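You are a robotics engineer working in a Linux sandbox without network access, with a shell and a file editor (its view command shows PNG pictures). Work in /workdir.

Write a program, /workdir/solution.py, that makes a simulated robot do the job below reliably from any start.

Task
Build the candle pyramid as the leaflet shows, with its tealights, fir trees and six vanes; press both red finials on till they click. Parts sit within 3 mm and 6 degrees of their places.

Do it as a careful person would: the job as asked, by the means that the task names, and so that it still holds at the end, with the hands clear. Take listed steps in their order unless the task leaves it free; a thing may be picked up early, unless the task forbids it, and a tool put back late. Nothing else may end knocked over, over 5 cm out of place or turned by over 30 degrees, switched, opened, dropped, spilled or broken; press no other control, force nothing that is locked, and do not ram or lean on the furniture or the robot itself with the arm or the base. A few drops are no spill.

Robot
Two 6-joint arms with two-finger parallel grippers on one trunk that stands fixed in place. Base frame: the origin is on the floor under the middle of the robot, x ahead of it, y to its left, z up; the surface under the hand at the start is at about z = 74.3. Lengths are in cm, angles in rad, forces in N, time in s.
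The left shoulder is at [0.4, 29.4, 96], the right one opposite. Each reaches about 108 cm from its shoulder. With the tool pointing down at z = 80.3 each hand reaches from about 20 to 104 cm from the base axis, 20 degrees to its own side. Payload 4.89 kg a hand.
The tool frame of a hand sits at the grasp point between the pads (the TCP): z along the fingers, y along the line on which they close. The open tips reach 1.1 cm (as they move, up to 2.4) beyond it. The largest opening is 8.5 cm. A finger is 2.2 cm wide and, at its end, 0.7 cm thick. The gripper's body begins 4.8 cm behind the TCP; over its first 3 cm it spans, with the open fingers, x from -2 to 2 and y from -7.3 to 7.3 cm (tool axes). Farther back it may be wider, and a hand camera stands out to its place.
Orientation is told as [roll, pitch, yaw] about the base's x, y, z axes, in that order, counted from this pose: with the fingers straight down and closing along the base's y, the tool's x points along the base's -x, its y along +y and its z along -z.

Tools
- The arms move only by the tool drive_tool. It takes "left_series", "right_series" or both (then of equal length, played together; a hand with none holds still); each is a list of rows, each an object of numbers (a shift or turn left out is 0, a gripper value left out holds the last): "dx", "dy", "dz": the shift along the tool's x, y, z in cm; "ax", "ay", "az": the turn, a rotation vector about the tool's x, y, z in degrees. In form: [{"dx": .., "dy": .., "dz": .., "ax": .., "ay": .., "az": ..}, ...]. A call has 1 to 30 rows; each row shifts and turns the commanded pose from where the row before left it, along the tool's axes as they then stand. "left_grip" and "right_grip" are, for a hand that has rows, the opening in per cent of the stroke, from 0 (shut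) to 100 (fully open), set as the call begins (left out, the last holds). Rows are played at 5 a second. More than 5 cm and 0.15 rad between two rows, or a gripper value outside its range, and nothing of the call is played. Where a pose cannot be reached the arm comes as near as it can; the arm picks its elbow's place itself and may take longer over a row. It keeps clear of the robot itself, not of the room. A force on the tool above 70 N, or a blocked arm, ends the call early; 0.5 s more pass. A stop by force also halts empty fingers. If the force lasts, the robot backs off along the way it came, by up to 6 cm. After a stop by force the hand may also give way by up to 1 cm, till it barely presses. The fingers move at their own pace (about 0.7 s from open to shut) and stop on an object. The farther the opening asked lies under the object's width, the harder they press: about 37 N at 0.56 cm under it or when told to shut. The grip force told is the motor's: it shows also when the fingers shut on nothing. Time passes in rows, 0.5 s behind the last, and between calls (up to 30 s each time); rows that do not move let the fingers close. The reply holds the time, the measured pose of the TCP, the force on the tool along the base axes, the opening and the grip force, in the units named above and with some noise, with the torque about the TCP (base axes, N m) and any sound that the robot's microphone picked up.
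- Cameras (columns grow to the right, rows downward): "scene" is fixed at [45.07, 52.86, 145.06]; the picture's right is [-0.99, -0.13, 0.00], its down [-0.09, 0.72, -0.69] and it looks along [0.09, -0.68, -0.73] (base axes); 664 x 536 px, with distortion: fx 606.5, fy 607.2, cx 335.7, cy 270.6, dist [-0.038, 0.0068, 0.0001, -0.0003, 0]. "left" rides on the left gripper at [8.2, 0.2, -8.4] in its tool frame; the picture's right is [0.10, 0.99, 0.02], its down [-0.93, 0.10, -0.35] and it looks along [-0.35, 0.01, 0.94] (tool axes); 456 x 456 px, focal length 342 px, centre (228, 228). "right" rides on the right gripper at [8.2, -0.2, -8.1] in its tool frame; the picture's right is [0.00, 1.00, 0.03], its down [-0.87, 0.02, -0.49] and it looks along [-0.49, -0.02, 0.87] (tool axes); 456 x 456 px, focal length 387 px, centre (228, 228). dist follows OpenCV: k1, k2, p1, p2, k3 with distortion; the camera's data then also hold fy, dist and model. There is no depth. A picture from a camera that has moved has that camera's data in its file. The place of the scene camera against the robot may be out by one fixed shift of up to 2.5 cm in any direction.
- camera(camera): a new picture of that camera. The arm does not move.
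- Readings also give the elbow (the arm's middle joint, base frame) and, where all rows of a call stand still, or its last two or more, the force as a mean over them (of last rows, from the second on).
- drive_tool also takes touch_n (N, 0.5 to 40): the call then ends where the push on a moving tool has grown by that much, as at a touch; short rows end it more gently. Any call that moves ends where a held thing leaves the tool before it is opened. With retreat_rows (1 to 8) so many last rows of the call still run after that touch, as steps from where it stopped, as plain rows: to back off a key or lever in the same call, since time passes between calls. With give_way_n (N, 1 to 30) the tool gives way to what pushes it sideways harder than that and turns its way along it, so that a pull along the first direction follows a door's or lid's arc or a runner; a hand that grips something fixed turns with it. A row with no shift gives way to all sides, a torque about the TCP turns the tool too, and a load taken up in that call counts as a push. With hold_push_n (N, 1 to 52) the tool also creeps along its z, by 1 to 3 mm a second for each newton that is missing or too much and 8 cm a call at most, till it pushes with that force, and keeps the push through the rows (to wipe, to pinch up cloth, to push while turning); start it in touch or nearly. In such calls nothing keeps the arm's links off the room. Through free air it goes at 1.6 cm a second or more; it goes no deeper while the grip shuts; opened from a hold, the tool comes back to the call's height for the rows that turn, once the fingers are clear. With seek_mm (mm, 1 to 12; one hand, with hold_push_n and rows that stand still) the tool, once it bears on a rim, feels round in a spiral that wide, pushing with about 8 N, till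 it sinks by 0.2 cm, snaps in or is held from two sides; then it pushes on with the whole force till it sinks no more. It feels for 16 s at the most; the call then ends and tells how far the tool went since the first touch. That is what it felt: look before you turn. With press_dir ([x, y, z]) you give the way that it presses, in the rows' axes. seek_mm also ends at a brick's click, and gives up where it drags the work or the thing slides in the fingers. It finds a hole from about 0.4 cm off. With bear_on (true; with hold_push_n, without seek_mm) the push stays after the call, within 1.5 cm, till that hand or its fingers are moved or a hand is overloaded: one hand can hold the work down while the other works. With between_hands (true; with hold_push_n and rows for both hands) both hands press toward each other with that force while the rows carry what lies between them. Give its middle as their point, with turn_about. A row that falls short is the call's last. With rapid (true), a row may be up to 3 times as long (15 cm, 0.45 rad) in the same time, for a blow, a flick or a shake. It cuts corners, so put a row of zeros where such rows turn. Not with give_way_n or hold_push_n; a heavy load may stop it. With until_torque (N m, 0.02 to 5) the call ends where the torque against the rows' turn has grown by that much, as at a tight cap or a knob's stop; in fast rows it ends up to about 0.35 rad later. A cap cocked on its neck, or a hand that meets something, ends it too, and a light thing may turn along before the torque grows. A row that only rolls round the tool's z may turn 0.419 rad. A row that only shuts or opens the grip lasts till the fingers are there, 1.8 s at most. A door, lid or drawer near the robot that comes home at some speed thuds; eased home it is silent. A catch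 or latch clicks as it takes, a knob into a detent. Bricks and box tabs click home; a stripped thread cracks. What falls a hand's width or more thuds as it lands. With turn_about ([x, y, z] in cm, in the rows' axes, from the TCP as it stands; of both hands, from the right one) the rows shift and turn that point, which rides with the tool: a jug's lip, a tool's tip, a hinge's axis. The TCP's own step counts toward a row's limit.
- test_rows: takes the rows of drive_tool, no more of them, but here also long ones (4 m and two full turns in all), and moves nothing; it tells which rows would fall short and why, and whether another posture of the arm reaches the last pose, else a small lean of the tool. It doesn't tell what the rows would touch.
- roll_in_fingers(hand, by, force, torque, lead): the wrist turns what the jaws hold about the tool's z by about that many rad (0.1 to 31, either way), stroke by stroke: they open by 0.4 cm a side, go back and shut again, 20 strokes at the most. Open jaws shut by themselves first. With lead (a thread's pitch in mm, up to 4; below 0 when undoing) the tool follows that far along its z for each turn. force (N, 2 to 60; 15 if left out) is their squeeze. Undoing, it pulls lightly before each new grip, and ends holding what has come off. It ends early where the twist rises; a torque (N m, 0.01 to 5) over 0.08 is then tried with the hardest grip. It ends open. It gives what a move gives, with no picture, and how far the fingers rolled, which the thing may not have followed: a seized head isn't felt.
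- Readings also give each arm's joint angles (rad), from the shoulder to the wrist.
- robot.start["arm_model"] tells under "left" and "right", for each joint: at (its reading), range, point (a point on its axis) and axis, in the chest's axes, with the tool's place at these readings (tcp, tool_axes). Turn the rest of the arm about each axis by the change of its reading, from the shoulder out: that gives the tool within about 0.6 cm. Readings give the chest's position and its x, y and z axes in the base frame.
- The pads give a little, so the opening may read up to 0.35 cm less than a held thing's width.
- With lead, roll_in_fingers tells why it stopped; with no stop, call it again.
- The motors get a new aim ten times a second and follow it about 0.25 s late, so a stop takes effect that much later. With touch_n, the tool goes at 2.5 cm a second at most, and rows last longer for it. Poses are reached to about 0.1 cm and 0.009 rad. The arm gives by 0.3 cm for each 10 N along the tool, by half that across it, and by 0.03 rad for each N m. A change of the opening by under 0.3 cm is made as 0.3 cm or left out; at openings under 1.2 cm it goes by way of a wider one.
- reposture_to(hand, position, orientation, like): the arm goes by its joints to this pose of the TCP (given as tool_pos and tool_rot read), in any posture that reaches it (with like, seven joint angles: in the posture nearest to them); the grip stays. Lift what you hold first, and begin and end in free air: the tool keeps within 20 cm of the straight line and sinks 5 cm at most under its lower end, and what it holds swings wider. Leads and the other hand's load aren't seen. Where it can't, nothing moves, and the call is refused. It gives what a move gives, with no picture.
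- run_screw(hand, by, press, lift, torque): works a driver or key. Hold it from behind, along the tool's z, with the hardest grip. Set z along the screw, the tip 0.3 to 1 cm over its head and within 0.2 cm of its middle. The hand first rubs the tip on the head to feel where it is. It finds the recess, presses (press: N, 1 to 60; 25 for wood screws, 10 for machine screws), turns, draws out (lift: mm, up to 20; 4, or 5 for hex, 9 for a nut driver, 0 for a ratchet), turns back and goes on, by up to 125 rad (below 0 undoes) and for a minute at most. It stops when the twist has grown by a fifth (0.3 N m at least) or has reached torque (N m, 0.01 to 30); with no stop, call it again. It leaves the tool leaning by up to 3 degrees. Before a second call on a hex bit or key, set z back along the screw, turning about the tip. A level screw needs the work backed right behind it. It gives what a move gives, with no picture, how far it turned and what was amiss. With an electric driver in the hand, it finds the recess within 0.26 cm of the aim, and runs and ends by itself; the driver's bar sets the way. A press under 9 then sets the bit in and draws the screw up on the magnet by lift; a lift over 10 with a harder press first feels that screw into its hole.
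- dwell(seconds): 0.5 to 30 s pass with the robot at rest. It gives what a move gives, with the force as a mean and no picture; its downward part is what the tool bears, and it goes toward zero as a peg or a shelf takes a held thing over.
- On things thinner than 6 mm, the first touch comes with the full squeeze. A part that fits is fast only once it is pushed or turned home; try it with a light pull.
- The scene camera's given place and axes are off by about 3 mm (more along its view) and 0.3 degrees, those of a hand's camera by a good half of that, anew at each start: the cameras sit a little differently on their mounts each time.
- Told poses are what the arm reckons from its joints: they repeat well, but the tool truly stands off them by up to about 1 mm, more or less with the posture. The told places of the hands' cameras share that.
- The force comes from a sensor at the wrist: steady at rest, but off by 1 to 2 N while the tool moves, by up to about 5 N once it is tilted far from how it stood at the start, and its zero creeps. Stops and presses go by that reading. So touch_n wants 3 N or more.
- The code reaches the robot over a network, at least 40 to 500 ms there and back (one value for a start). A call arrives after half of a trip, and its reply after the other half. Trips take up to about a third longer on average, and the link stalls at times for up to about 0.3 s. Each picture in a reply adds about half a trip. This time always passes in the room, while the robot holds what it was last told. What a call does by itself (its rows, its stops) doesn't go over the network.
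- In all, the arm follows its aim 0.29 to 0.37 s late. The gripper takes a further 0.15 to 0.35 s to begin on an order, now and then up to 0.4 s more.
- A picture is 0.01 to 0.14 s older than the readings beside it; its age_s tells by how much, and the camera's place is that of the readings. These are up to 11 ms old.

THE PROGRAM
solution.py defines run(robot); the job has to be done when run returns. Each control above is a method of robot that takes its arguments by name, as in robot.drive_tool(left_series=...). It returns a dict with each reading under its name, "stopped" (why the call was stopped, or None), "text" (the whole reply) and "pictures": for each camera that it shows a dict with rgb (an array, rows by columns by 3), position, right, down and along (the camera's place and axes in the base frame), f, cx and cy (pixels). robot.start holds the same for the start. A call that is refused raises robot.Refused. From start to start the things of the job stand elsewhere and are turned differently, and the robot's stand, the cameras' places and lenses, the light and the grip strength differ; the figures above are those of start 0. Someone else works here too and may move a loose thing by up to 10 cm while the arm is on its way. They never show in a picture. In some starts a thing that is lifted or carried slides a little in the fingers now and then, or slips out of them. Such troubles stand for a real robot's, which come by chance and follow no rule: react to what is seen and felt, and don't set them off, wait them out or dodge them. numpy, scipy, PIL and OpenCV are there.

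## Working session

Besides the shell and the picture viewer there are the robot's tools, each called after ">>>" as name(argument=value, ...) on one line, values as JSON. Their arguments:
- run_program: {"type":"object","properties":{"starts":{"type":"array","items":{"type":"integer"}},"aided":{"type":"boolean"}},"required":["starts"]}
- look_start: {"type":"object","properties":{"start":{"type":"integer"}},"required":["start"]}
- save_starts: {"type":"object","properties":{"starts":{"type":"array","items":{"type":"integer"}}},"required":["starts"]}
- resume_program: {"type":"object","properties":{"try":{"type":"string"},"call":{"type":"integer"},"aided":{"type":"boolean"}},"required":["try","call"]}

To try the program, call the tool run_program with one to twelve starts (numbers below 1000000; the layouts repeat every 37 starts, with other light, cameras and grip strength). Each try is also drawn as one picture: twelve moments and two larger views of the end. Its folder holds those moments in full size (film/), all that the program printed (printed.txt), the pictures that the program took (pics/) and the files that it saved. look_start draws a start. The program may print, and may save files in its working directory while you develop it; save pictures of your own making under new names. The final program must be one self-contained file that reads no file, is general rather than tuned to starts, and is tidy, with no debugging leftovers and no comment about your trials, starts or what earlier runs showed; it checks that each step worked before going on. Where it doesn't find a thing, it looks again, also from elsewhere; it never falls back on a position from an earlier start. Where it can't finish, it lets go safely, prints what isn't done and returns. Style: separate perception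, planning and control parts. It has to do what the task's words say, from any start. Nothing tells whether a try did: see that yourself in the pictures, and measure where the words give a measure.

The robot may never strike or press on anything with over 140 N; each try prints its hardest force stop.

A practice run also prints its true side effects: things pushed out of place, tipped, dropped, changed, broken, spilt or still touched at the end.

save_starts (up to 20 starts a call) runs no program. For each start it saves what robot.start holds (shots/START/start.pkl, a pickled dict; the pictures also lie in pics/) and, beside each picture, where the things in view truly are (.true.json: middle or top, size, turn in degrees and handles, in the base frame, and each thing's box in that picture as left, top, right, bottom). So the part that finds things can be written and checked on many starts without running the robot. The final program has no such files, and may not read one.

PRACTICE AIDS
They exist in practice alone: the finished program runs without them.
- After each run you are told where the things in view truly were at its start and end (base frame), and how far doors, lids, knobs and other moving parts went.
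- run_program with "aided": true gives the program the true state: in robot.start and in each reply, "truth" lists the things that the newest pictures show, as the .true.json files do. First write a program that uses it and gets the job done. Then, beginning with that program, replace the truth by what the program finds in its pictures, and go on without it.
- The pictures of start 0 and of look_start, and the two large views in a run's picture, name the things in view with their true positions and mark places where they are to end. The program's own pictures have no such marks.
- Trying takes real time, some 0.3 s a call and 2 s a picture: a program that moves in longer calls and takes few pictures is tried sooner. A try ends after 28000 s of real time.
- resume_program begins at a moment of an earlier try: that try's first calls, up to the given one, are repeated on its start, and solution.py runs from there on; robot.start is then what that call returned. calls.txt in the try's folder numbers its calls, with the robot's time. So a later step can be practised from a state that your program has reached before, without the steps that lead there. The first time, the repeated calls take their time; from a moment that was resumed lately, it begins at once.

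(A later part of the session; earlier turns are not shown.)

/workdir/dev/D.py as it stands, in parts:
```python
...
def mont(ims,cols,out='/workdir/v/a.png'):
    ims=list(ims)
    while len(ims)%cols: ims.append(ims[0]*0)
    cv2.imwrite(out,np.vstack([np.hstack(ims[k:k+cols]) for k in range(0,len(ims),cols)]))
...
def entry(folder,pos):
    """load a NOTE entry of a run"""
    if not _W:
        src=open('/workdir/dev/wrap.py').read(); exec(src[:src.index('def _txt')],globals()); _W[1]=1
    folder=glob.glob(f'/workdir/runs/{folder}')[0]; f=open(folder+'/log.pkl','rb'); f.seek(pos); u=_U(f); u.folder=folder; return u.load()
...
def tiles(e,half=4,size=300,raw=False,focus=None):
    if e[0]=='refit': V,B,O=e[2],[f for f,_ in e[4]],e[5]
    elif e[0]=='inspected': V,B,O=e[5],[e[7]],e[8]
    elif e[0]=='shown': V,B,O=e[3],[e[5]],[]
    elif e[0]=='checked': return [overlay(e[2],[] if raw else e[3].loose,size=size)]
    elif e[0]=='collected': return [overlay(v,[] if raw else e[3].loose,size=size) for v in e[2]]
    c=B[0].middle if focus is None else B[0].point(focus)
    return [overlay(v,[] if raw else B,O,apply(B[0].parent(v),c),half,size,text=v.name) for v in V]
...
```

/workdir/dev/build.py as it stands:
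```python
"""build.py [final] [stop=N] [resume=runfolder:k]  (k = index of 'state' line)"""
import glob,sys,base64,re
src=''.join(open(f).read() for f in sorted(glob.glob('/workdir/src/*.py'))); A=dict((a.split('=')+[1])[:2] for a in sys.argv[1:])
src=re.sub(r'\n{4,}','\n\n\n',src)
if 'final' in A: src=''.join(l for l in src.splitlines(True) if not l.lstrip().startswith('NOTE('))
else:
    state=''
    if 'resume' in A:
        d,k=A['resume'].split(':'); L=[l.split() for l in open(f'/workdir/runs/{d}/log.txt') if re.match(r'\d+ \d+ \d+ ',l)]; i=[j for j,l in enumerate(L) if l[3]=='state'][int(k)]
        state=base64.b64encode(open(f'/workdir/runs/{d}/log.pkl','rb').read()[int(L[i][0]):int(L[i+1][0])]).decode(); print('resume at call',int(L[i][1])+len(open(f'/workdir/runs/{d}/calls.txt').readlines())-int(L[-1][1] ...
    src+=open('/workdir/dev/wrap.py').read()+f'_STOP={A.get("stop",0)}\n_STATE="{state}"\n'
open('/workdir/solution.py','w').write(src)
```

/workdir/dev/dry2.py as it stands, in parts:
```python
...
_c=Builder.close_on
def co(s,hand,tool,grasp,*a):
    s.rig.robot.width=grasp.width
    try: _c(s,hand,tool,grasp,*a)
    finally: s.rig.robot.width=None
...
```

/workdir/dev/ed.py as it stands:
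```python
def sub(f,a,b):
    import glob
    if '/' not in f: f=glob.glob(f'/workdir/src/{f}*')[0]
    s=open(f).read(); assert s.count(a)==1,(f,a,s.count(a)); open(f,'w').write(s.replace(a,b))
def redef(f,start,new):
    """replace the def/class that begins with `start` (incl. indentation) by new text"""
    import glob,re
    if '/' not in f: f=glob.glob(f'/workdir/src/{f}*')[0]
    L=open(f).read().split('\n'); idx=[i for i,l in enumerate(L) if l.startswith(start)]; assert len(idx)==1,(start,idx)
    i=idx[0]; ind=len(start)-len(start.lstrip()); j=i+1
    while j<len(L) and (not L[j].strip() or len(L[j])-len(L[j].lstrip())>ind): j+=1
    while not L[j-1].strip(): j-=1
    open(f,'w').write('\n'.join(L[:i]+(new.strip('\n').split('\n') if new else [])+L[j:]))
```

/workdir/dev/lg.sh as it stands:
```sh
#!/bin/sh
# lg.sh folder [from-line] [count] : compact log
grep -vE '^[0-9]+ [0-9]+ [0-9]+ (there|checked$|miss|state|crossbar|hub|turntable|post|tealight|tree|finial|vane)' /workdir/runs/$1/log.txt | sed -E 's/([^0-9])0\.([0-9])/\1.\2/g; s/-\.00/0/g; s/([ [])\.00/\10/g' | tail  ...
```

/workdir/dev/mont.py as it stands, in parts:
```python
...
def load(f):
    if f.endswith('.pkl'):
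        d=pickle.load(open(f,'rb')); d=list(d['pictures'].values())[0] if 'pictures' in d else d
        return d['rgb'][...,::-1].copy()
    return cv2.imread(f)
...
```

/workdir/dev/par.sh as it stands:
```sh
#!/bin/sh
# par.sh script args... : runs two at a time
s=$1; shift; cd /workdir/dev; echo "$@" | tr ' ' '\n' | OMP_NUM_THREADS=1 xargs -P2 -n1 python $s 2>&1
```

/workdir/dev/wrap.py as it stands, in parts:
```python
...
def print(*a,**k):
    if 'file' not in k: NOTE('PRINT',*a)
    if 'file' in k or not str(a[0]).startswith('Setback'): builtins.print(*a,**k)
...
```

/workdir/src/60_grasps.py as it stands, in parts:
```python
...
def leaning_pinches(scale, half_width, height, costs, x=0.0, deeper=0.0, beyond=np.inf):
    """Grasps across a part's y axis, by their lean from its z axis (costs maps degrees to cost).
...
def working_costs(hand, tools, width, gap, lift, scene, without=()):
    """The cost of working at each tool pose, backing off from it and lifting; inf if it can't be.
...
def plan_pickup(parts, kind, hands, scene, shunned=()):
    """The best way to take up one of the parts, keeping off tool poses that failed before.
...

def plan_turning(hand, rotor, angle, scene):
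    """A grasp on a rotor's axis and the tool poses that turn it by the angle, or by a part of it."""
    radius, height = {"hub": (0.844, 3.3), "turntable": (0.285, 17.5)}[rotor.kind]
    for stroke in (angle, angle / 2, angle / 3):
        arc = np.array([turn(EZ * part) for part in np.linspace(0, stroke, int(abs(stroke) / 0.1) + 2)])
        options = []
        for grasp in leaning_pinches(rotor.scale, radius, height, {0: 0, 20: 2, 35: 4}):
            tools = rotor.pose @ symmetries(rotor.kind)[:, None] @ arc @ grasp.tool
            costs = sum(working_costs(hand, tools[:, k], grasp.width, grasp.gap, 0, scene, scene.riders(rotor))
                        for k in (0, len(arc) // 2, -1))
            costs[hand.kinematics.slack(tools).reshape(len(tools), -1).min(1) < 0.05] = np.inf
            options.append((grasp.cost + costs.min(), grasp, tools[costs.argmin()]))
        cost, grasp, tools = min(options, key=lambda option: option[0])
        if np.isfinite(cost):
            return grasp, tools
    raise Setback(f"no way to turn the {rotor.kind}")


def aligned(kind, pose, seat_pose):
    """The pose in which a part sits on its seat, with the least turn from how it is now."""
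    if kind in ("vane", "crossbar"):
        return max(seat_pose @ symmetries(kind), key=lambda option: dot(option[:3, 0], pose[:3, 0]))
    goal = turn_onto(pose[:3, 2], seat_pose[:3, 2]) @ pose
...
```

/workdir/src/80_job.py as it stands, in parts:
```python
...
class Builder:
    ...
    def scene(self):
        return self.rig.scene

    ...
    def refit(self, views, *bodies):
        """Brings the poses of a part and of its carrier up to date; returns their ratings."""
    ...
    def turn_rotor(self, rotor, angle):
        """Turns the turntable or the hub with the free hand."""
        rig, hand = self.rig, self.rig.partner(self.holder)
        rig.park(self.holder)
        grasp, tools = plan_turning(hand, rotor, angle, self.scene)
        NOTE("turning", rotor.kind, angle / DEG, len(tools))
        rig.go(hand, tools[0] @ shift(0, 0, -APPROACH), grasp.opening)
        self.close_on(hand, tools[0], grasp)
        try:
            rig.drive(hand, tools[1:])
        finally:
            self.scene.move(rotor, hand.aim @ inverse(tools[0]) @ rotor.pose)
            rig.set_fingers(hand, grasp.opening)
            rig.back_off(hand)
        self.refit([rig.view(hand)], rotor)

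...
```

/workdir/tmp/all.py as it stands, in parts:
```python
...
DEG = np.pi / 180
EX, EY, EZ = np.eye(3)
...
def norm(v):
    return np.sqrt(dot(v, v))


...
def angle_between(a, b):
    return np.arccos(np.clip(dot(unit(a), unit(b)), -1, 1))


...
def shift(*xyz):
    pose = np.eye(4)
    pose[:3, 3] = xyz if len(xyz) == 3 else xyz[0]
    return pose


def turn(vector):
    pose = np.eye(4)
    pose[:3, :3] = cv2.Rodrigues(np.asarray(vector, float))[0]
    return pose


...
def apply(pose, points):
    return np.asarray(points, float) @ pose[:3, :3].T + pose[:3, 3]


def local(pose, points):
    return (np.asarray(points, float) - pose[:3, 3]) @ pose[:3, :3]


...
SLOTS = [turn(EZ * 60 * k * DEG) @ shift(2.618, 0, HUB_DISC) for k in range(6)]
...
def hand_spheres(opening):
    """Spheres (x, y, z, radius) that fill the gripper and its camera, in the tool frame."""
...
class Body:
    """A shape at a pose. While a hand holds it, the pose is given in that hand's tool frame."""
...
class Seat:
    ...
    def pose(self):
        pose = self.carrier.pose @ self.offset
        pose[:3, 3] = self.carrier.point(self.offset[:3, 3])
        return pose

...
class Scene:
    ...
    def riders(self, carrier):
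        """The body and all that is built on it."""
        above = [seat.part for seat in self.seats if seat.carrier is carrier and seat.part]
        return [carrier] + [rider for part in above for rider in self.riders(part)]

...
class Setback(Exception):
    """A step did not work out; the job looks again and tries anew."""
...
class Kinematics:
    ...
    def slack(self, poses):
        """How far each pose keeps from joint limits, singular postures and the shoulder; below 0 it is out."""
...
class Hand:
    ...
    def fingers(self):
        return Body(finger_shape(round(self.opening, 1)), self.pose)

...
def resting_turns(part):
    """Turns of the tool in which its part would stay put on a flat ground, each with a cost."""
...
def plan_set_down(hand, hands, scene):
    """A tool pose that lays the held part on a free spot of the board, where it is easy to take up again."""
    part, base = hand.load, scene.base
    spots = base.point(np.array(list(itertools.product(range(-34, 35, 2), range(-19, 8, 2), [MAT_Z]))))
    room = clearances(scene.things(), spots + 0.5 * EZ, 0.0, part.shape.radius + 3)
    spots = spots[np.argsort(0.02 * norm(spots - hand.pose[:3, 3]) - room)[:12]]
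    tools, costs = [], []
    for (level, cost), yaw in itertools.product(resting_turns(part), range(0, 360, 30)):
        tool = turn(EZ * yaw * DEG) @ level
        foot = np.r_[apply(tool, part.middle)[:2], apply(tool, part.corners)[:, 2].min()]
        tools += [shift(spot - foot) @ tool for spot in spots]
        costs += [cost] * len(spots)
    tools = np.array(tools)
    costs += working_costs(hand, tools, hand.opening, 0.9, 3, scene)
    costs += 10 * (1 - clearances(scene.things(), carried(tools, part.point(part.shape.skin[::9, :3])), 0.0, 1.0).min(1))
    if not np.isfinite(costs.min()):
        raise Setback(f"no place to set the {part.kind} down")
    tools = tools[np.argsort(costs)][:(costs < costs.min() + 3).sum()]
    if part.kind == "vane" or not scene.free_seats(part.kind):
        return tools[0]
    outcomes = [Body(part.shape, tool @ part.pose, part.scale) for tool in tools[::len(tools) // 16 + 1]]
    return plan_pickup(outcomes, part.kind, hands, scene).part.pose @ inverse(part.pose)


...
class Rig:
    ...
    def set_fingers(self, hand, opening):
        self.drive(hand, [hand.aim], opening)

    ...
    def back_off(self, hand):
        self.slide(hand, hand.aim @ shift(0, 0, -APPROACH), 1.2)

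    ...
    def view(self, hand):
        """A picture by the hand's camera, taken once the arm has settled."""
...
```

```bash
cd /workdir/dev && cat > t.py <<'EOF'
from D import *
import D
B=entry('021_start25',968294)[1]; sc=B.scene
e=entry('021_start25',1009626); part=min(sc.loose,key=lambda p:norm(p.middle-e[7].middle)); part.pose=e[7].pose
print('base',sc.base.pose[:3,3],[(p.kind,local(sc.base.pose,p.middle).round(1),(sc.base.pose[:3,:3].T@p.pose[:3,2]).round(2)) for p in sc.loose if p.kind=='finial'])
pl=plan_pickup([part],'finial',B.rig.hands,sc); print(pl.cost,pl.hand.side,pl.grasp.tool,pl.grasp.gap)
r=entry('021_start25',1026420); load=r[4][0][0]; hand=pl.hand; sc.loose.remove(part)
hand.load=load; hand.opening=1.84; hand.pose=hand.aim=shift(0,0,4)@pl.tool
for l in (Body(load.shape,pl.grasp.held,load.scale,'right'),load):
  for T,c in resting_turns(l):
    sp=hand_spheres(1.8); print(c,angle_between(T[:3,2],-EZ)/DEG,apply(T,l.corners)[:,2].min(),(apply(T,sp[:,:3])[:,2]-sp[:,3]).min())
mont(tiles(e,4,300)+tiles(r,4,300),3)
EOF
OMP_NUM_THREADS=1 python t.py; cat ../src/50_kinematics.py ../src/55_routes.py
```

```text
base [60.93  1.33 76.87] [('finial', array([-28.1, -20.6,  -1. ]), array([-0.6 , -0.8 , -0.03])), ('finial', array([-33.2, -20.1,  -0.9]), array([-0.77, -0.63,  0.  ]))]
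18.841152427049245 right [[ 0.    0.    1.   -1.65]
 [-0.   -1.    0.    0.  ]
 [ 1.   -0.   -0.    1.22]
 [ 0.    0.    0.    1.  ]] 1.0
15.707963267948967 59.99999999999998 -2.3592133786646867 -2.037251295794195
4.869468613064179 2.9999999999999227 -2.589515013552342 -2.4618721011478804
14.199701296700857 59.99999999999998 -1.9973109777774467 -2.037251295794195
4.9320028061287156 5.9999999999999645 -2.346546255935187 -2.492491221749213

# ============================================================================ planning

TOOL_DOWN = np.diag([-1.0, 1.0, -1.0])
SIDES = ("left", "right")


class Setback(Exception):
    """A step did not work out; the job looks again and tries anew."""


class NoWay(Setback):
    """An arm can't get to where it is needed."""


class LostSight(Setback):
    """The pyramid is not seen where it was."""


class Slipped(Setback):
    """A part has left the fingers before they were opened."""




def tool_pose(position, angles):
    pose = shift(position)
    pose[:3, :3] = Rotation.from_euler("xyz", angles).as_matrix() @ TOOL_DOWN
    return pose


def carried(poses, points):
    """Points of a tool frame (n x 3), for each of many poses."""
    return points @ poses[:, :3, :3].transpose(0, 2, 1) + poses[:, None, :3, 3]


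class Kinematics:
    """Closed-form joint angles of one arm, elbow up. The right arm mirrors the left one."""

    def __init__(self, side, start):
        model = start["arm_model"][side]
        points, axes = np.array(model["point"]), np.array(model["axis"])
        self.mirror = np.array([1.0, 1.0 if side == "left" else -1.0, 1.0])
        self.root = np.array(start["chest position"]) + points[0]
        self.upper = norm(cross(points[3] - points[1], axes[1]))
        self.fore = norm(cross(points[4] - points[3], axes[1]))
        self.aside = abs(dot(points[5] - points[0], axes[1]))
        self.neck = abs(dot(points[6] - points[5], axes[5]))
        self.tool = abs(dot(model["tcp"] - points[5], axes[6]))
        self.rest = tool_pose(self.root + self.mirror * [33, 10, 15], np.zeros(3))

    def solve(self, poses):
        """Per pose: swing, pitch, roll and spin of the tool, shoulder and elbow angle."""
        poses = np.reshape(poses, (-1, 4, 4))
        axes = poses[:, :3, :3] * self.mirror * self.mirror[:, None] @ TOOL_DOWN
        wrist = (poses[:, :3, 3] - self.root) * self.mirror + self.tool * axes[:, :, 2]
        spread = np.maximum(norm(wrist[:, :2]), self.aside + 0.1)
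        swing = np.arctan2(wrist[:, 1], wrist[:, 0]) + np.arcsin(self.aside / spread)
        ahead, across = heading(swing), heading(swing + np.pi / 2)
        pitch = np.arctan2(dot(ahead, axes[:, :, 2]), axes[:, 2, 2])
        roll = -np.arcsin(np.clip(dot(across, axes[:, :, 2]), -1, 1))
        spin = np.arctan2(dot(across, axes[:, :, 0]), dot(across, axes[:, :, 1]))
        out, up = dot(wrist, ahead) - self.neck * np.cos(pitch), wrist[:, 2] + self.neck * np.sin(pitch)
        cosine = (out ** 2 + up ** 2 - self.upper ** 2 - self.fore ** 2) / (2 * self.upper * self.fore)
        elbow = np.arccos(np.clip(cosine, -1, 1))
        shoulder = np.arctan2(out, up) - np.arctan2(self.fore * np.sin(elbow),
                                                    self.upper + self.fore * np.cos(elbow))
        return np.stack([swing, pitch, roll, spin, shoulder, elbow], 1)

    def slack(self, poses):
        """How far each pose keeps from joint limits, singular postures and the shoulder; below 0 it is out."""
        swing, pitch, roll, spin, shoulder, elbow = self.solve(poses).T
        wrist = shoulder + elbow - pitch
        hand = carried(np.reshape(poses, (-1, 4, 4)), np.array([(0, 0, 0), (7, 0, -10), (0, 0, -12), (0, 0, -25)]))
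        room = norm((hand - self.root) * self.mirror + 14.5 * heading(swing + np.pi / 2)[:, None]).min(1)
        return np.min([1.6 - abs(swing), 1.75 - abs(pitch), 1.3 - abs(roll), 2.98 - abs(spin), shoulder + 0.9,
                       1.85 - shoulder, elbow - 0.2, 2.8 - elbow, wrist + 0.2, 4.5 - wrist, (room - 13) / 10], 0)

    def spheres(self, poses, opening):
        """Centres (poses x n x 3) and radii of spheres that fill the hand and the arm."""
        poses = np.reshape(poses, (-1, 4, 4))
        swing, pitch, _, _, shoulder, elbow = self.solve(poses).T[..., None]
        ahead, across = heading(swing[:, 0]), heading(swing[:, 0] + np.pi / 2)
        bend = self.upper * (np.sin(shoulder) * ahead + np.cos(shoulder) * EZ)
        fore = self.fore * (np.sin(shoulder + elbow) * ahead + np.cos(shoulder + elbow) * EZ)
        neck = np.cos(pitch) * ahead - np.sin(pitch) * EZ
        links = [(bend + fore - self.aside * across + k * neck, 5.0) for k in (-3, 3)]
        links += [(bend + fore + k * across, 5.0) for k in (-6, 2)]
        links += [(bend + k * fore - 0.7 * across, 5.0) for k in (0.85, 0.68, 0.51, 0.34, 0.17)]
        links += [(bend - 2 * across, 7.0)] + [(k * bend - 14.5 * across, 7.5) for k in (1, 0.75, 0.5, 0.25, 0)]
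        arm = np.stack([centre for centre, _ in links], 1) * self.mirror + self.root
        hand = hand_spheres(round(opening, 1))
        return np.hstack([carried(poses, hand[:, :3]), arm]), np.r_[hand[:, 3], [r for _, r in links]]

    def coordinates(self, pose):
        return np.r_[pose[:3, 3], self.solve(pose)[0, :4]]

    def poses(self, coordinates):
        swing = Rotation.from_euler("z", coordinates[:, 3:4])
        axes = (swing * Rotation.from_euler("YXZ", coordinates[:, 4:])).as_matrix() @ TOOL_DOWN
        poses = np.tile(np.eye(4), (len(coordinates), 1, 1))
        poses[:, :3, :3] = axes * self.mirror * self.mirror[:, None]
        poses[:, :3, 3] = coordinates[:, :3]
        return poses

    def travel(self, pose, goals):
        """Roughly the seconds that it takes from a pose to each goal."""
        goals = np.reshape(goals, (-1, 4, 4))
        swing, pitch, roll, spin = (self.solve(goals) - self.solve(pose)).T[:4]
        turning = np.sqrt((swing + spin) ** 2 + pitch ** 2 + roll ** 2)
        return np.maximum(turning / 0.7, norm(goals[:, :3, 3] - pose[:3, 3]) / 23)

    def route(self, waypoints):
        """Poses one row apart through the waypoints, with rounded corners and soft ends."""
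        knots = [self.coordinates(pose) for pose in waypoints]
        fine = np.vstack([np.linspace(a, b, 12) for a, b in zip(knots, knots[1:])])
        poses = self.poses(fine)
        turns = norm(turn_vector(poses[:-1, :3, :3].transpose(0, 2, 1) @ poses[1:, :3, :3]))
        clock = np.r_[0, np.cumsum(np.maximum(norm(np.diff(fine[:, :3], axis=0)) / 4.7, turns / 0.14) + 1e-9)]
        ticks = np.linspace(-1, clock[-1] + 1, int(np.ceil(clock[-1])) + 3)[1:, None] + np.linspace(-1, 1, 7)
        return self.poses(np.stack([np.interp(ticks, clock, column).mean(1) for column in fine.T], 1))


def clearances(bodies, centres, radii, beyond=3.0):
    """For each sphere its distance from the nearest body, capped at beyond."""
    points = centres.reshape(-1, 3)
    radii = np.broadcast_to(radii, centres.shape[:-1]).ravel()
    gaps = np.full(len(points), beyond)
    for body in bodies:
        low, high = body.shape.bounds
        inside = local(body.pose, points) / body.scale
        near = body.scale * np.maximum(low - inside, inside - high).max(1) - radii < gaps
        if near.any():
            gaps[near] = np.minimum(gaps[near], body.scale * body.shape.distance(inside[near]) - radii[near])
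    return gaps.reshape(centres.shape[:-1])


def sphere_gaps(centres, radii, others, other_radii):
    """For each sphere its distance from the nearest of some other spheres."""
    others = others.reshape(-1, len(other_radii), 3)
    other_radii, others = np.tile(other_radii, len(others)), others.reshape(-1, 3)
    squares = dot(centres, centres)[..., None] + dot(others, others) - 2 * centres @ others.T
    return (np.sqrt(np.maximum(squares, 0)) - other_radii).min(-1) - radii


class Hand:
    """What is known of one arm: its readings, its camera's mount and the part that it holds."""

    def __init__(self, side, start):
        self.side, self.kinematics, self.load = side, Kinematics(side, start), None
        self.read(start)
        self.told_mount = inverse(self.pose) @ told_pose(start["pictures"][side])
        self.aim, self.correction, self.trail = self.pose, np.eye(4), []
        self.rest, other = self.kinematics.rest, Kinematics(SIDES[side == "left"], start)
        self.neighbour = other.spheres(other.rest, 8.5)

    def read(self, reply):
        self.pose = tool_pose(reply[f"{self.side}_tool_pos"], reply[f"{self.side}_tool_rot"])
        self.opening = float(np.clip(reply[f"{self.side}_gripper_width"], 0, 8.5))
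        self.force = np.array(reply[f"{self.side}_contact_force"], float)
        self.squeeze = reply[f"{self.side}_grip_force"]

    @property
    def mount(self):
        return self.told_mount @ self.correction

    @property
    def grips(self):
        return self.squeeze > 0.7 and self.opening > 0.13

    def unload(self):
        """Gives up the held part, at its pose in the room."""
        part, self.load = self.load, None
        return Body(part.shape, self.pose @ part.pose, part.scale)

    def fingers(self):
        return Body(finger_shape(round(self.opening, 1)), self.pose)

    def spheres(self, poses=None, opening=None):
        """Spheres that fill the arm and what it holds."""
        poses = np.reshape(self.pose if poses is None else poses, (-1, 4, 4))
        centres, radii = self.kinematics.spheres(poses, self.opening if opening is None else opening)
        if self.load is None:
            return centres, radii
        skin = self.load.shape.skin[:, :3]
        points = self.load.point(skin[::len(skin) // 70 + 1])
        return np.hstack([centres, carried(poses, points)]), np.r_[radii, np.zeros(len(points))]


def cheapest(costs, acceptable, limit=400):
    """The index of the cheapest finite cost that passes the test, or None."""
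    order = np.argsort(costs)[:limit]
    return next((k for k in order if np.isfinite(costs[k]) and acceptable(k)), None)


def stepping_stones(hand, goal):
    """Poses by which a route may go: its two ends, the way that the hand came, and others round them."""
    kinematics, ends = hand.kinematics, [hand.pose, goal]
    exits = [shift(rise * EZ + aside) @ pose for pose in ends for rise in (0, 4, 10, 18, 28)
             for aside in (0, -7 * pose[:3, 2], 16 * unit((hand.rest - pose)[:3, 3] * [1, 1, 0]))][1:]
    anchors = np.array([kinematics.coordinates(pose) for pose in (*ends, hand.rest)])
    chance = np.random.default_rng(len(hand.trail))
    shares = chance.dirichlet([0.4, 0.4, 0.25], (2, 90))
    scattered = np.c_[shares[0] @ anchors[:, :4], shares.mean(0) @ anchors[:, 4:]]
    scattered += chance.normal((0, 0, 7, 0, 0, 0, 0), (8, 8, 7, 0, 0.2, 0.2, 0.3), scattered.shape)
    return np.array([*ends, hand.rest, *exits, *hand.trail[-60::3], *kinematics.poses(scattered)])


def open_ways(lengths, is_open):
    """Ways from node 0 to node 1 of a graph, the shortest first; legs are tested only when needed."""
    for _ in range(900):
        previous = dijkstra(lengths, indices=1, return_predecessors=True)[1]
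        way = [0]
        while previous[way[-1]] >= 0:
            way.append(previous[way[-1]])
        if way[-1] != 1:
            return
        legs = list(zip(way, way[1:]))
        shut = [leg for leg in legs if not is_open(*leg)]
        if not shut:
            yield way
        for first, second in shut or [legs[len(legs) // 2]]:
            lengths[first, second] = lengths[second, first] = np.inf


def free_routes(hand, goal, obstacles, crowd, opening):
    """Routes to the goal that keep clear of the obstacles and of the crowd (spheres).

    Near its ends a route may be as close to things as the ends are.
    """
    def gaps_at(centres):
        return np.minimum(clearances(obstacles, centres, radii), sphere_gaps(centres, radii, *crowd) - 1)

    def roomy(centres, margin):
        allowed = [gaps - 0.15 + 0.15 * np.maximum(norm(centres - end) - 2, 0) for end, gaps in zip(ends, end_gaps)]
        return (gaps_at(centres) >= np.minimum(np.minimum(*allowed), margin)).all(1)

    def is_free(start, poses, margin):
        if kinematics.slack(poses).min() < least_slack:
            return False
        rows = hand.spheres([start, *poses], opening)[0]
        return all(roomy(centres, margin).all()
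                   for centres in (rows[1::3], rows, (rows[:-1] + 2 * rows[1:]) / 3, (2 * rows[:-1] + rows[1:]) / 3))

    kinematics = hand.kinematics
    least_slack = min(kinematics.slack(hand.pose)[0] - 0.02, 0)
    ends, radii = hand.spheres([hand.pose, goal], opening)
    end_gaps = gaps_at(ends)
    if (sphere_gaps(ends[1], radii, *crowd) < np.where(radii > 3, 2.5, 1.5)).any():
        return
    for margin in (1.8, 0.6):
        stones = stepping_stones(hand, goal)
        usable = (kinematics.slack(stones) > 0.03) & roomy(hand.spheres(stones, opening)[0], margin + 0.6)
        stones = stones[usable | (np.arange(len(stones)) < 2)]
        is_open = lru_cache(maxsize=None)(lambda i, j: is_free(stones[i], kinematics.route(stones[[i, j]]), margin))
        for way in open_ways(np.array([0.3 + kinematics.travel(stone, stones) for stone in stones]), is_open):
            poses = kinematics.route(stones[way])
            if not is_free(hand.pose, poses, 0.7 * margin):
                poses = np.vstack([kinematics.route(stones[list(leg)]) for leg in zip(way, way[1:])])
            yield poses


def toward(direction, spin=0.0, weight=0.0):
    """A penalty for vantages that wants the camera in a direction from its target, and maybe a wrist spin."""
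    return lambda directions, angles: 20 * angle_between(directions, direction) + weight * abs(angles[:, 2] - spin)


def vantages(hand, target, distance, penalty, obstacles, crowd, sees=None):
    """Free tool poses that aim the hand's camera at the target, the best first.

    penalty(directions, angles) rates the directions from the target to the camera and the
    wrist's angles, in seconds; sees(eye) may reject a place whose view is blocked.
    """
    kinematics = hand.kinematics
    swing = kinematics.solve(tool_pose(target, np.zeros(3)))[0, 0]
    grid = np.array(list(itertools.product(range(-80, 41, 10), range(-45, 46, 15), range(-150, 151, 30),
                                           (1.0, 1.2, 1.5))))
    angles, stretch = grid[:, :3] * DEG, grid[:, 3]
    poses = kinematics.poses(np.c_[np.zeros((len(grid), 3)), np.full(len(grid), swing), angles])
    cameras = poses @ hand.mount
    directions = -unit(cameras[:, :3, 2] - 0.12 * cameras[:, :3, 1])
    eyes = target + directions * distance * stretch[:, None]
    poses[:, :3, 3] = eyes - cameras[:, :3, 3]
    centres, radii = hand.spheres(poses)
    arms = [(each[:, sizes > 3], sizes[sizes > 3]) for each, sizes in ((centres, radii), crowd)]
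    crossing = 2 - sphere_gaps(arms[0][0] * [1, 1, 0], arms[0][1], arms[1][0] * [1, 1, 0], arms[1][1]).min(1)
    costs = penalty(directions, angles) + kinematics.travel(hand.pose, poses) + 8 * (stretch - 1) + crossing.clip(0)
    costs[(kinematics.slack(poses) < 0.12) | (sphere_gaps(*arms[0], *arms[1]).min(1) < 6)] = np.inf
    for k in np.argsort(costs):
        if (np.isfinite(costs[k]) and sphere_gaps(centres[k], radii, *crowd).min() > 4
                and clearances(obstacles, centres[k], radii).min() > 2.5 and (sees is None or sees(eyes[k]))):
            yield poses[k]
            costs[directions @ directions[k] > 0.96] = np.inf
```

View /workdir/v/a.png

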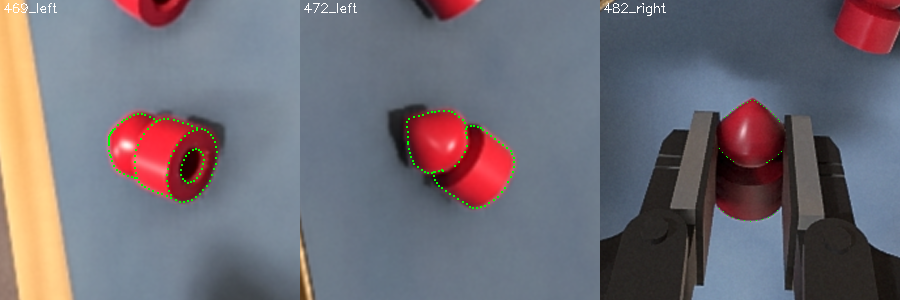

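```bash
cd /workdir/dev && cat > e.py <<'EOF'
from ed import *
sub('65','''        foot = np.r_[apply(tool, part.middle)[:2], apply(tool, part.corners)[:, 2].min()]
        tools += [shift(spot - foot) @ tool for spot in spots]
        costs += [cost] * len(spots)
''','''        bottom = apply(tool, part.corners)[:, 2].min()
        fall = max(bottom + 0.1 - (apply(tool, fingers[:, :3])[:, 2] - fingers[:, 3]).min(), 0)
        tools += [shift(spot - [*apply(tool, part.middle)[:2], bottom - fall]) @ tool for spot in spots]
        costs += [cost + 10 * fall] * len(spots)
''')
sub('65','''    tools, costs = [], []
    for (level''','''    tools, costs, fingers = [], [], hand_spheres(round(hand.opening, 1))
    for (level''')
redef('60','def plan_turning(','''
def plan_turning(hand, rotor, angle, scene):
    """A grasp on a rotor's axis and the tool poses that turn it by the angle, or by a part of it.

    The fingers close along a pair of the hub's slots, where the vanes leave them most room.
    """
    radius, height = {"hub": (0.844, 3.03), "turntable": (0.285, 17.5)}[rotor.kind]
    starts = np.array(SLOTS) @ turn(EZ * np.pi / 2)
    for stroke in (angle, angle / 2, angle / 3):
        arc = np.array([turn(EZ * part) for part in np.linspace(0, stroke, int(abs(stroke) / 0.1) + 2)])
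        options = []
        for grasp in leaning_pinches(rotor.scale, radius, height, {0: 0, 20: 2, 35: 4}):
            tools = rotor.pose @ starts[:, None] @ arc @ grasp.tool
            costs = sum(working_costs(hand, tools[:, k], grasp.width, grasp.gap, 0, scene, scene.riders(rotor))
                        for k in (0, len(arc) // 2, -1))
            costs[hand.kinematics.slack(tools).reshape(len(tools), -1).min(1) < 0.05] = np.inf
            options.append((grasp.cost + costs.min(), grasp, tools[costs.argmin()]))
        cost, grasp, tools = min(options, key=lambda option: option[0])
        if np.isfinite(cost):
            return grasp, tools
    raise Setback(f"no way to turn the {rotor.kind}")
''')
sub('80','''            rig.set_fingers(hand, grasp.opening)
            rig.back_off(hand)
        self.refit([rig.view(hand)], rotor)''','''            rig.set_fingers(hand, grasp.width + 0.45)
            rig.back_off(hand)
        self.refit([rig.view(hand)], rotor)''')
EOF
python e.py; cd ..; for r in 021_start10 021_start9; do dev/lg.sh $r 1 5000 | grep -B5 -A3 "no free way"; done; dev/lg.sh 021_start8 1 5000 | grep -B6 -A2 "not over its"; dev/lg.sh 021_start8 1 5000 | grep -B4 -A1 "slipped out";  dev/lg.sh 021_start7 1 5000 | grep -B2 -A3 " 1337 stopped"
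```

```text
1577170 716 1297 inspected vane .53 .24 2.84
1584560 716 1297 pickup vane right 3.62 1.07 2.84 [62.43 -19.60 80.31]
1594650 722 1312 gripped False 1.07 1.12 44.70 [-.40 -.80 .30]
1594884 724 1314 refit vane .54 [-.03 -.01 -.08] [.03 -.30 -.15]
1601515 733 1332 refit vane .57 [-.03 -.06 .03] [.84 .13 .11]
1609989 741 1355 PRINT Setback: no free way for the left arm.
1610052 752 1378 refit vane .53 [.04 .05 -.01] [-.17 -.31 .07]
1618526 758 1386 refit vane .55 [.01 -.02 0] [.31 .03 .12]
1627685 761 1395 gripped False .23 .26 55.20 [1.10 .60 -1.90]
1822386 904 1506 placed vane [.11 0 .10] [-.25 2.98 .83]
1865719 912 1522 inspected vane .53 .20 32.09
1873109 912 1522 pickup vane right 4.15 1.09 32.09 [32.64 -27.75 77.03]
1883008 918 1533 gripped False 1.09 1.16 21.30 [-1.20 .80 1.00]
1883242 920 1535 refit vane .51 [.16 -.02 -.10] [-.60 2.51 .30]
1889864 922 1539 PRINT Setback: no free way for the right arm.
1889928 931 1553 refit vane .53 [-.10 0 .15] [-.31 -2.86 -.19]
1898402 937 1561 refit vane .54 [0 .02 0] [.40 -.05 -.35]
1907561 940 1569 gripped False .24 .27 25.80 [-1.50 1.20 -1.30]
855056 391 706 placed post [-.01 -.02 -.02] [-.07 -.05 0]
898071 397 716 inspected crossbar .59 .07 2.06
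905474 397 716 pickup crossbar left 3.31 2.50 2.06 [41.28 -6.55 77.69]
914459 403 729 gripped False 2.50 2.56 56.20 [-.60 1.00 -.10]
914693 405 733 refit crossbar .40 [-.08 .18 .39] [13.71 1.11 -.42]
921338 415 750 refit crossbar .57 [.12 -.25 -.26] [-12.67 -.79 .25] turntable .57 [-.05 .03 .08] [-.01 .17 -3.10]
930176 416 753 PRINT Setback: the crossbar is not over its place.
930245 427 773 refit crossbar .48 [-.09 -.12 -.11] [.19 -.04 .09] turntable .52 [.10 -.02 -.15] [-.10 -.05 .74]
939264 429 781 felt False 2.31 -.16 [0 .90 -.30]
1009722 468 844 inspected finial .49 1.15 91.08
1017124 468 844 pickup finial left 9.73 1.86 21.10 [30.66 22.50 77.18]
1026282 476 862 gripped True 1.86 1.79 50.00 [-1.90 1.00 3.50]
1026516 477 864 stopped stopped in row 6 (left hand): the held thing left the tool; the comman .85 .10
1026632 477 864 PRINT Setback: a finial slipped out of the fingers.
1026877 488 876 collected {}
--
1127497 534 955 pickup finial left 17.20 1.64 18.68 [35.15 23.16 77.23]
1136302 540 969 gripped False 1.64 1.76 46.10 [-.80 1.10 -.20]
1136536 542 971 refit finial .41 [-.19 -.09 .04] [-1.73 -1.36 .31]
1143178 544 975 stopped stopped in row 7 (left hand): the held thing left the tool; the comman .81 .10
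1143294 544 975 PRINT Setback: a finial slipped out of the fingers.
1143531 555 987 collected {}
--
1820317 888 1594 turning hub 105.00 20
1820455 893 1605 gripped False 1.71 1.68 47.30 [-.20 .80 -.10]
1820689 897 1613 refit hub .47 [-.07 -.01 .02] [-2.72 -2.07 -1.80]
1827319 899 1616 stopped stopped in row 8 (left hand): the held thing left the tool; the comman 0 46.40
1827435 899 1616 PRINT Setback: a vane slipped out of the fingers.
1827668 910 1630 collected {}
1616559 757 1318 turning hub -90.00 17
1616697 763 1333 gripped False 1.74 1.61 54.80 [1.10 -.40 3.20]
1616931 764 1337 stopped stopped in row 14 (right hand): the held thing left the tool; the comm .96 1.10
1617047 768 1342 refit hub .52 [.17 .06 .01] [.99 -3.70 .09]
1623677 770 1345 turning hub -45.00 9
1623815 775 1355 gripped False 1.74 1.79 66.40 [.70 -.70 1.30]
```

```bash
cd /workdir && python dev/build.py && python -c "import solution" && cd dev && sed -i 's/def co(s,hand,tool,grasp,\*a):/def co(s,hand,tool,grasp,**a):/; s/_c(s,hand,tool,grasp,\*a)/_c(s,hand,tool,grasp,**a)/' dry2.py && ./par.sh dry2.py 25 8
```

```text
25 built 20 sim 1208 cpu 134 turns 3 {'[20]the right camera finds no place to look from.': 9, 'STOP the right camera finds no place to look from': 1}
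8 built 20 sim 1202 cpu 148 turns 2 {'[20]the right camera finds no place to look from.': 9, 'STOP the right camera finds no place to look from': 1}
```

```bash
cd /workdir && cat src/40_find.py src/42_track.py
```

```text
def covered(view, bodies):
    """The pixels that the bodies take up."""
    mask = np.zeros(view.rgb.shape[:2], np.uint8)
    for body in bodies:
        for hull in body.shape.hulls:
            points = local(view.pose, apply(body.parent(view), body.point(hull)))
            if points[:, 2].max() > 2.5:
                pixels = points[:, :2] / np.maximum(points[:, 2:], 0.5) * view.focal + view.centre
                cv2.fillConvexPoly(mask, cv2.convexHull(np.round(8 * pixels).astype(np.int32)), 1, shift=3)
    return mask


def peaks(score, count):
    """The flat indices of the highest local maxima."""
    found = np.flatnonzero((score == ndimage.maximum_filter(score, 7)) & (score > 0.08))
    return found[np.argsort(-score.flat[found])[:count]]


class Evidence:
    """Paint that no known thing explains: per view, and averaged on level grids over the board."""

    STEP = 0.4

    def __init__(self, views, base, known, area):
        self.views, self.base, self.cache = views, base, {}
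        self.corner = np.array([area[0], area[2], 0.0])
        self.cells = int((area[1] - area[0]) / self.STEP), int((area[3] - area[2]) / self.STEP)
        x, y = np.meshgrid(*((self.corner[k] + self.STEP * np.arange(self.cells[k])) / base.scale for k in (0, 1)))
        self.ground = np.dstack([x, y, ground_height(x, y)])
        holders = [Body(shape, base.pose, base.scale) for shape in BOARD[1:]]
        grown = lambda view, bodies: cv2.dilate(covered(view, bodies), np.ones((3, 3))).astype(np.float32)
        self.open = [1 - grown(view, [*known, *view.fingers]) for view in views]
        self.alike = [{WOOD: grown(view, holders), BROWN: grown(view, [base])} for view in views]
        self.off_board = [1 - covered(view, [Body(BOARD[0], base.pose, base.scale)]) for view in views]

    def gain(self, k, paint):
        """How much each pixel of a view speaks for the paint, and how much it counts."""
        if (k, paint) not in self.cache:
            view = self.views[k]
            alike = np.maximum(self.alike[k].get(paint, 0), self.off_board[k] * view.paint(TABLE))
            weight = self.open[k] * (1 - 0.8 * alike * view.paint(paint))
            self.cache[k, paint] = np.dstack([view.paint(paint) * (1 - alike) * weight, weight]).astype(np.float32)
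        return self.cache[k, paint]

    def level(self, paint, layer):
        if ("level", paint, layer) not in self.cache:
            total = 0
            for k, view in enumerate(self.views):
                plane = inverse(view.pose) @ self.base.pose @ shift(self.corner + layer * self.STEP * EZ)
                lens = np.array([[view.focal[0], 0, view.centre[0]], [0, view.focal[1], view.centre[1]], EZ])
                warp = lens @ (plane[:3, [0, 1, 3]] * [self.STEP, self.STEP, 1])
                total = total + cv2.warpPerspective(self.gain(k, paint), warp, self.cells,
                                                    flags=cv2.INTER_LINEAR | cv2.WARP_INVERSE_MAP)
            self.cache["level", paint, layer] = np.pad(total[..., 0] / (total[..., 1] + 0.4), 40)
        return self.cache["level", paint, layer]

    def sweep(self, probes, rotations, count):
        """The best places for a set of probes (x, y, z, paint, weight) in any of the rotations."""
        width, height = self.cells
        best, choice, poses = np.zeros((height, width), np.float32), np.zeros((height, width), int), []
        for rotation, floor in itertools.product(rotations, (TABLE_Z, -2.35, MAT_Z, -1.2, -0.55, 0.1)):
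            points, paints, weights, lowest = probes(rotation)
            poses.append(shift(0, 0, self.base.scale * (floor - lowest)) @ rotation)
            cells = np.round(self.base.scale * (points + (floor - lowest) * EZ) / self.STEP).astype(int)
            score = np.float32(-0.06 * abs(self.ground[..., 2] - floor))
            for (x, y, layer), paint, weight in zip(cells + [40, 40, 0], paints, weights):
                cv2.scaleAdd(self.level(paint, layer)[y:y + height, x:x + width], weight, score, score)
            choice[score > best] = len(poses) - 1
            best = np.maximum(best, score)
        places = self.base.scale * self.ground.reshape(-1, 3) * [1, 1, 0]
        return [self.base.pose @ shift(places[k]) @ poses[choice.flat[k]] for k in peaks(best, count)]

    def rims(self, anchors, rims):
        """For each guess, how clearly wood ends between the inner and the outer points of its rim.

        rims(eye, rows) gives those points (2 x guesses x points x 3) for the guesses in view.
        """
        total, count = np.zeros((2, len(anchors)))
        for k, view in enumerate(self.views):
            rows = view.shows(view.project(anchors))
            if rows.any():
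                pixels = view.project(rims(view.eye, rows))
                colour, gain = sample(view.channels, pixels), sample(self.gain(k, WOOD), pixels)[..., 0]
                contrast, weight = norm(colour[0] - colour[1]), view.shows(pixels[0]) * sample(self.open[k], pixels[0])
                edge = sample(view.paint(WOOD), pixels[0]) * contrast / (contrast + 15)
                total[rows] += (weight * (edge + 0.3 * (gain[0] - gain[1]))).mean(1)
                count[rows] += weight.mean(1)
        return total / (count + 0.5)


def probes_of(shape):
    """Probes about a shape's middle: inside it they look for its paint, beside it for none."""
    skin = shape.skin[shape.skin[:, 6] < FELT]

    def probes(rotation):
        points, normals = apply(rotation, skin[:, :3] - shape.middle), apply(rotation, skin[:, 3:6])
        core = np.flatnonzero(normals[:, 2] > -0.3)
        beside = points + 0.8 * unit((normals + 0.05 * points) * [1, 1, 0])
        halo = np.flatnonzero(shape.distance(local(rotation, beside) + shape.middle) > 0.5)
        core, halo = (rows[np.unique((np.arange(n) * 0.618 % 1 * len(rows)).astype(int))]
                      for rows, n in ((core, 40), (halo, 30)))
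        return (np.vstack([points[core] - 0.25 * normals[core], beside[halo]]),
                skin[np.r_[core, halo], 6].astype(int),
                np.r_[np.full(len(core), 1 / len(core)), np.full(len(halo), -0.8 / len(halo))],
                apply(rotation, shape.skin[:, :3] - shape.middle)[:, 2].min())

    return probes


def tipped(degrees, step):
    return [turn(EZ * yaw * DEG) @ turn(EY * degrees * DEG) for yaw in range(0, 360, step)]


# The ways in which each kind of part can rest, the usual ones first.
RESTS = {"crossbar": [tipped(0, 4)[:45]], "hub": [[np.eye(4)], tipped(140, 30)],
         "turntable": [[np.eye(4)], tipped(21, 30) + tipped(102, 12)], "post": [[np.eye(4)], tipped(90, 6)[:30]],
         "tealight": [[np.eye(4)]], "tree": [[np.eye(4)] + tipped(95, 20)],
         "finial": [[np.eye(4)] + tipped(90, 20)], "vane": [[np.eye(4)]]}
RED_LUMP = Shape([Lathe([(0, 0), (0.7, 0), (0.7, 1.2), (0, 1.2)], RED)])
HOLES = {"turntable": (TREE_HOLES, 120), "hub": ([apply(pose, x * EX) for pose in SLOTS for x in (-0.25, 0.25)], 60)}
WHOLE_TABLE = (-56, 56, -31, 21)
VANE_FLIP = about(BLADE[:3, 3], turn(EX * np.pi))


def blade_guesses(evidence, block, count=4):
    """Likely poses of a vane whose red block is at the given place, from the blade's outline."""
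    x, side = np.tile(np.linspace(1.5, 6, 7), 2), np.repeat([1, -1], 7)
    rim = np.vstack([np.c_[x, side * blade_half_width(x), 0 * x], [(6.85, 1.3, 0), (7.3, 0, 0), (6.85, -1.3, 0)]])
    out = unit(np.vstack([np.c_[0 * x - 0.24, side, 0 * x], [(1, 0.6, 0), EX, (1, -0.6, 0)]]))
    angles = np.array(list(itertools.product(range(0, 360, 4), range(-30, 25, 6), range(-90, 90, 15))))
    axes = evidence.base.pose[:3, :3] @ Rotation.from_euler("ZYX", angles, degrees=True).as_matrix()
    points = block + evidence.base.scale * np.array([[rim - 0.4 * out], [rim + 0.4 * out]]) @ axes.transpose(0, 2, 1)
    above = evidence.base.headroom(points[0]).min(1) > -0.4
    axes, points = axes[above], points[:, above]
    score = evidence.rims(np.tile(block, (len(axes), 1)), lambda eye, rows: points)
    guesses = []
    for _ in range(count):
        best = axes[score.argmax()]
        guesses.append(frame(block, best[:, 1], best[:, 2]) @ inverse(BLADE))
        score[(axes[:, :, 0] @ best[:, 0] > 0.975) & (abs(axes[:, :, 2] @ best[:, 2]) > 0.9)] = -np.inf
    return guesses


def standing_posts(evidence, count):
    """Likely poses of upright posts, from their two flanks."""
    feet = evidence.base.point(evidence.ground.reshape(-1, 3))
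    heights = np.linspace(2, 13, 7)[:, None] * EZ

    def flank(radii):
        return evidence.rims(feet, lambda eye, rows: np.array(
            [(feet[rows] + r * unit(cross(eye - feet[rows], EZ)))[:, None] + heights for r in radii]))

    score = np.minimum(flank((0.5, 1.25)), flank((-0.5, -1.25)))
    return [upright(feet[k]) for k in peaks(score.reshape(evidence.ground.shape[:2]), count)]


def spun_onto_holes(body, views, others):
    """The body turned about its axis, as little as need be, so that its holes lie on dark spots."""
    holes, period = HOLES[body.kind]
    angles = np.linspace(-0.5, 0.5, 61) * period * DEG
    poses = np.array([body.pose @ turn(EZ * angle) for angle in angles])
    darkness = -0.01 * abs(angles)
    for view in views:
        points = apply(body.parent(view), carried(poses, body.scale * np.array(holes))).reshape(-1, 3)
        pixels = view.project(points)
        seen = view.shows(pixels)
        for other in [body, *others, *view.fingers]:
            seen[seen] = ~other.hides(points[seen], view, -0.02 if other is body else 0.3)
        if seen.any():
            light = sample(cv2.GaussianBlur(view.channels[..., 0], (0, 0), 1), pixels)
            darkness += (seen * np.maximum(0.85 - light / np.median(light[seen]), 0)).reshape(len(poses), -1).sum(1)
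    return body.at(poses[darkness.argmax()])


def variants(body):
    """The poses that look much like this one."""
    kind = body.kind
    if kind == "vane":
        return [body, body.at(body.pose @ VANE_FLIP)]
    if body.holder:
        return [body]
    if kind == "tealight":
        leans = [turn(0.25 * heading(k * np.pi / 2)) for k in range(4)]
        return [body] + [body.at(about(body.point(0, 0, 1.5), lean) @ body.pose) for lean in leans]
    if kind in ("finial", "tree", "post") and tilt_of(body.pose) > 1:
        return [body, body.at(about(body.middle, turn(EZ * np.pi)) @ body.pose)]
    return [body]


def paint_share(body, views, others):
    """How much of the body's visible surface shows its paint, and how much of it is visible."""
    skin = body.shape.skin[body.shape.skin[:, 6] < FELT]
    skin = skin[::len(skin) // 250 + 1]
    total, weight = 0, 0.5
    for view in views:
        pose = body.parent(view) @ body.pose
        points = apply(pose, body.scale * skin[:, :3])
        facing, pixels = dot(unit(view.eye - points), skin[:, 3:6] @ pose[:3, :3].T), view.project(points)
        seen = (facing > 0.3) & view.shows(pixels)
        seen[seen] = ~body.hides(points[seen], view, -0.02)
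        for other in [*others, *view.fingers]:
            seen[seen] = ~other.hides(points[seen], view)
        for paint in np.unique(skin[seen, 6]).astype(int):
            rows = seen & (skin[:, 6] == paint)
            total += facing[rows] @ np.minimum(1.6 * sample(view.paint(paint), pixels[rows]), 1)
            weight += facing[rows].sum()
    return total / weight, 4 * weight / len(skin)


def resting_play(body):
    """How far a rough guess of a resting part may be out. What stands upright stands plumb."""
    if body.kind != "vane" and tilt_of(body.pose) < 0.06:
        return spread((0.6, 0.6, 0.3), (0.7, 0.7, 10))
    return spread(0.6, 15)


def best_fit(guesses, views, others, play=resting_play, ground=None, close=False):
    """The guess that fits the views best, and how well it does, from 0 to about 0.7."""
    first = guesses[0]
    middle = lambda view: apply(first.parent(view), first.middle)
    views = sorted((view for view in views if view.shows(view.project(middle(view)), -40)),
                   key=lambda view: norm(view.eye - middle(view)))[:5]
    if not views:
        return first, 0.0
    others = [other for other in others if any(other.near_line(first, view) for view in views)]

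    def fitted(guess, *stages):
        fit = Fit([(guess, play(guess))], views, others, ground=ground).run(*stages)
        return fit, fit.support() * paint_share(fit.bodies[0], views, others)[0]

    coarse = [(8, 6), (5, 4, 3)] if close else [(4, 3)]
    trials = [fitted(guess, *coarse, (2, 1.5, 1.2)) for guess in guesses]
    fit = trials[np.argmax([rating * (1 if k else 1.1) for k, (_, rating) in enumerate(trials)])][0]
    if first.kind in HOLES:
        fit = fitted(spun_onto_holes(fit.bodies[0], views, others), (2, 1.5))[0]
    body = fit.run((1.5, 1), (1, 1)).bodies[0]
    return body, fit.support() * paint_share(body, views, others)[0]


def seeds(kind, evidence, rotations, count):
    """For each likely place of a part, the poses that it may have there."""
    shape = SHAPES[kind]
    if kind == "vane":
        return [blade_guesses(evidence, pose[:3, 3]) for pose in evidence.sweep(probes_of(RED_LUMP), rotations, count)]
    if kind == "post" and len(rotations) == 1:
        return [[pose] for pose in standing_posts(evidence, count)]
    return [[pose @ shift(-evidence.base.scale * shape.middle)]
            for pose in evidence.sweep(probes_of(shape), rotations, count)]


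def find_parts(kind, count, views, base, known, area=WHOLE_TABLE):
    """Up to count parts of one kind, apart from the known things."""
    shape, found = SHAPES[kind], []
    evidence = Evidence(views, base, known, area)
    fixed = [base] + [Body(each, base.pose, base.scale) for each in BOARD[1:]]
    for rotations in RESTS[kind]:
        rated = [best_fit([each for pose in poses for each in variants(Body(shape, pose, base.scale))],
                          views, known + fixed, ground=base) for poses in seeds(kind, evidence, rotations, count + 3)]
        NOTE(kind, np.sort([r for _, r in rated])[::-1].round(2))
        for body, rating in sorted(rated, key=lambda pair: -pair[1]):
            points = body.point(shape.skin[:, :3])
            if (rating > 0.2 and len(found) < count
                    and all((other.distance(points) < 0.1).mean() < 0.15 for other in known + found)):
                found.append(body)
        if len(found) == count:
            break
    return found


ARM_PLAY = spread(0.04, 0.05)


def close_play(body):
    """How far a known body may be out. A held one can slide and swivel between the pads."""
    if body.holder:
        return spread((0.3, 0.15, 0.3), (4, 7, 4))
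    if body.kind == "base":
        return spread(0.15, (0.05, 0.05, 0.4))
    return spread(0.25, (2.5, 2.5, 8))


def slid(body):
    """A held part as it is believed to be, and as it may have slid or swivelled between the pads."""
    turns = [*np.eye(3) * 13 * DEG, EY * 28 * DEG]
    changes = [about(2 * EZ, turn(sign * vector)) for vector in turns for sign in (1, -1)]
    changes += [shift(length * axis) for axis in (EX, EZ) for length in (0.5, -0.5)]
    return variants(body) + [body.at(change @ body.pose) for change in changes]


def spin_of(rotor, riders, views, others):
    """The angle by which a rotor has turned, from the paint of the trees or vanes on it."""
    angles = np.arange(-180, 180, 2) * DEG
    poses = np.array([rotor.pose @ turn(EZ * angle) for angle in angles])
    score = -0.05 * abs(angles)
    for view in views:
        free = 1 - covered(view, [each for each in others if each.kind in ("tealight", "finial") or each.holder])
        for rider in riders:
            paint = GREEN if rider.kind == "tree" else RED
            marks = rider.point(rider.shape.skin[rider.shape.skin[:, 6] == paint, :3][::3])
            pixels = view.project(carried(poses, local(rotor.pose, marks)))
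            score += (view.shows(pixels) * sample(np.float32(free * (view.paint(paint) - 0.3)), pixels)).mean(1)
    return angles[score.argmax()]


def fit_together(bodies, views, others, bare=()):
    """Fits bodies that are known within a few millimetres; gives each with its rating.

    The bare ones are rotors that carry nothing and may have turned by any angle.
    """
    def fitted(guesses):
        return Fit([(guess, close_play(guess)) for guess in guesses], views, others, jitter=ARM_PLAY)

    def beside(body, group):
        return others + [each for each in group if each is not body]

    rough = fitted(bodies).run((6, 4), (3, 2, 1.5)).bodies
    fit = fitted([spun_onto_holes(guess, views, beside(guess, rough)) if body in bare else guess
                  for body, guess in zip(bodies, rough)]).run((2.5, 2, 1.5), (1.2, 1, 1))
    found = fit.bodies
    return [(body, fit.support(i) * paint_share(body, views, beside(body, found))[0]) for i, body in enumerate(found)]


def is_gone(body, view, others):
    """Whether a view clearly shows that the body is not where it was."""
    share, visible = paint_share(body, [view], others)
    if visible < 0.3:
        return False
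    support = Fit([(body, spread(0.1, 1))], [view], others).run((3, 2, 1.5, 1.2)).support()
    NOTE("there", body.kind, visible, share, support)
    return share * support < 0.1
```

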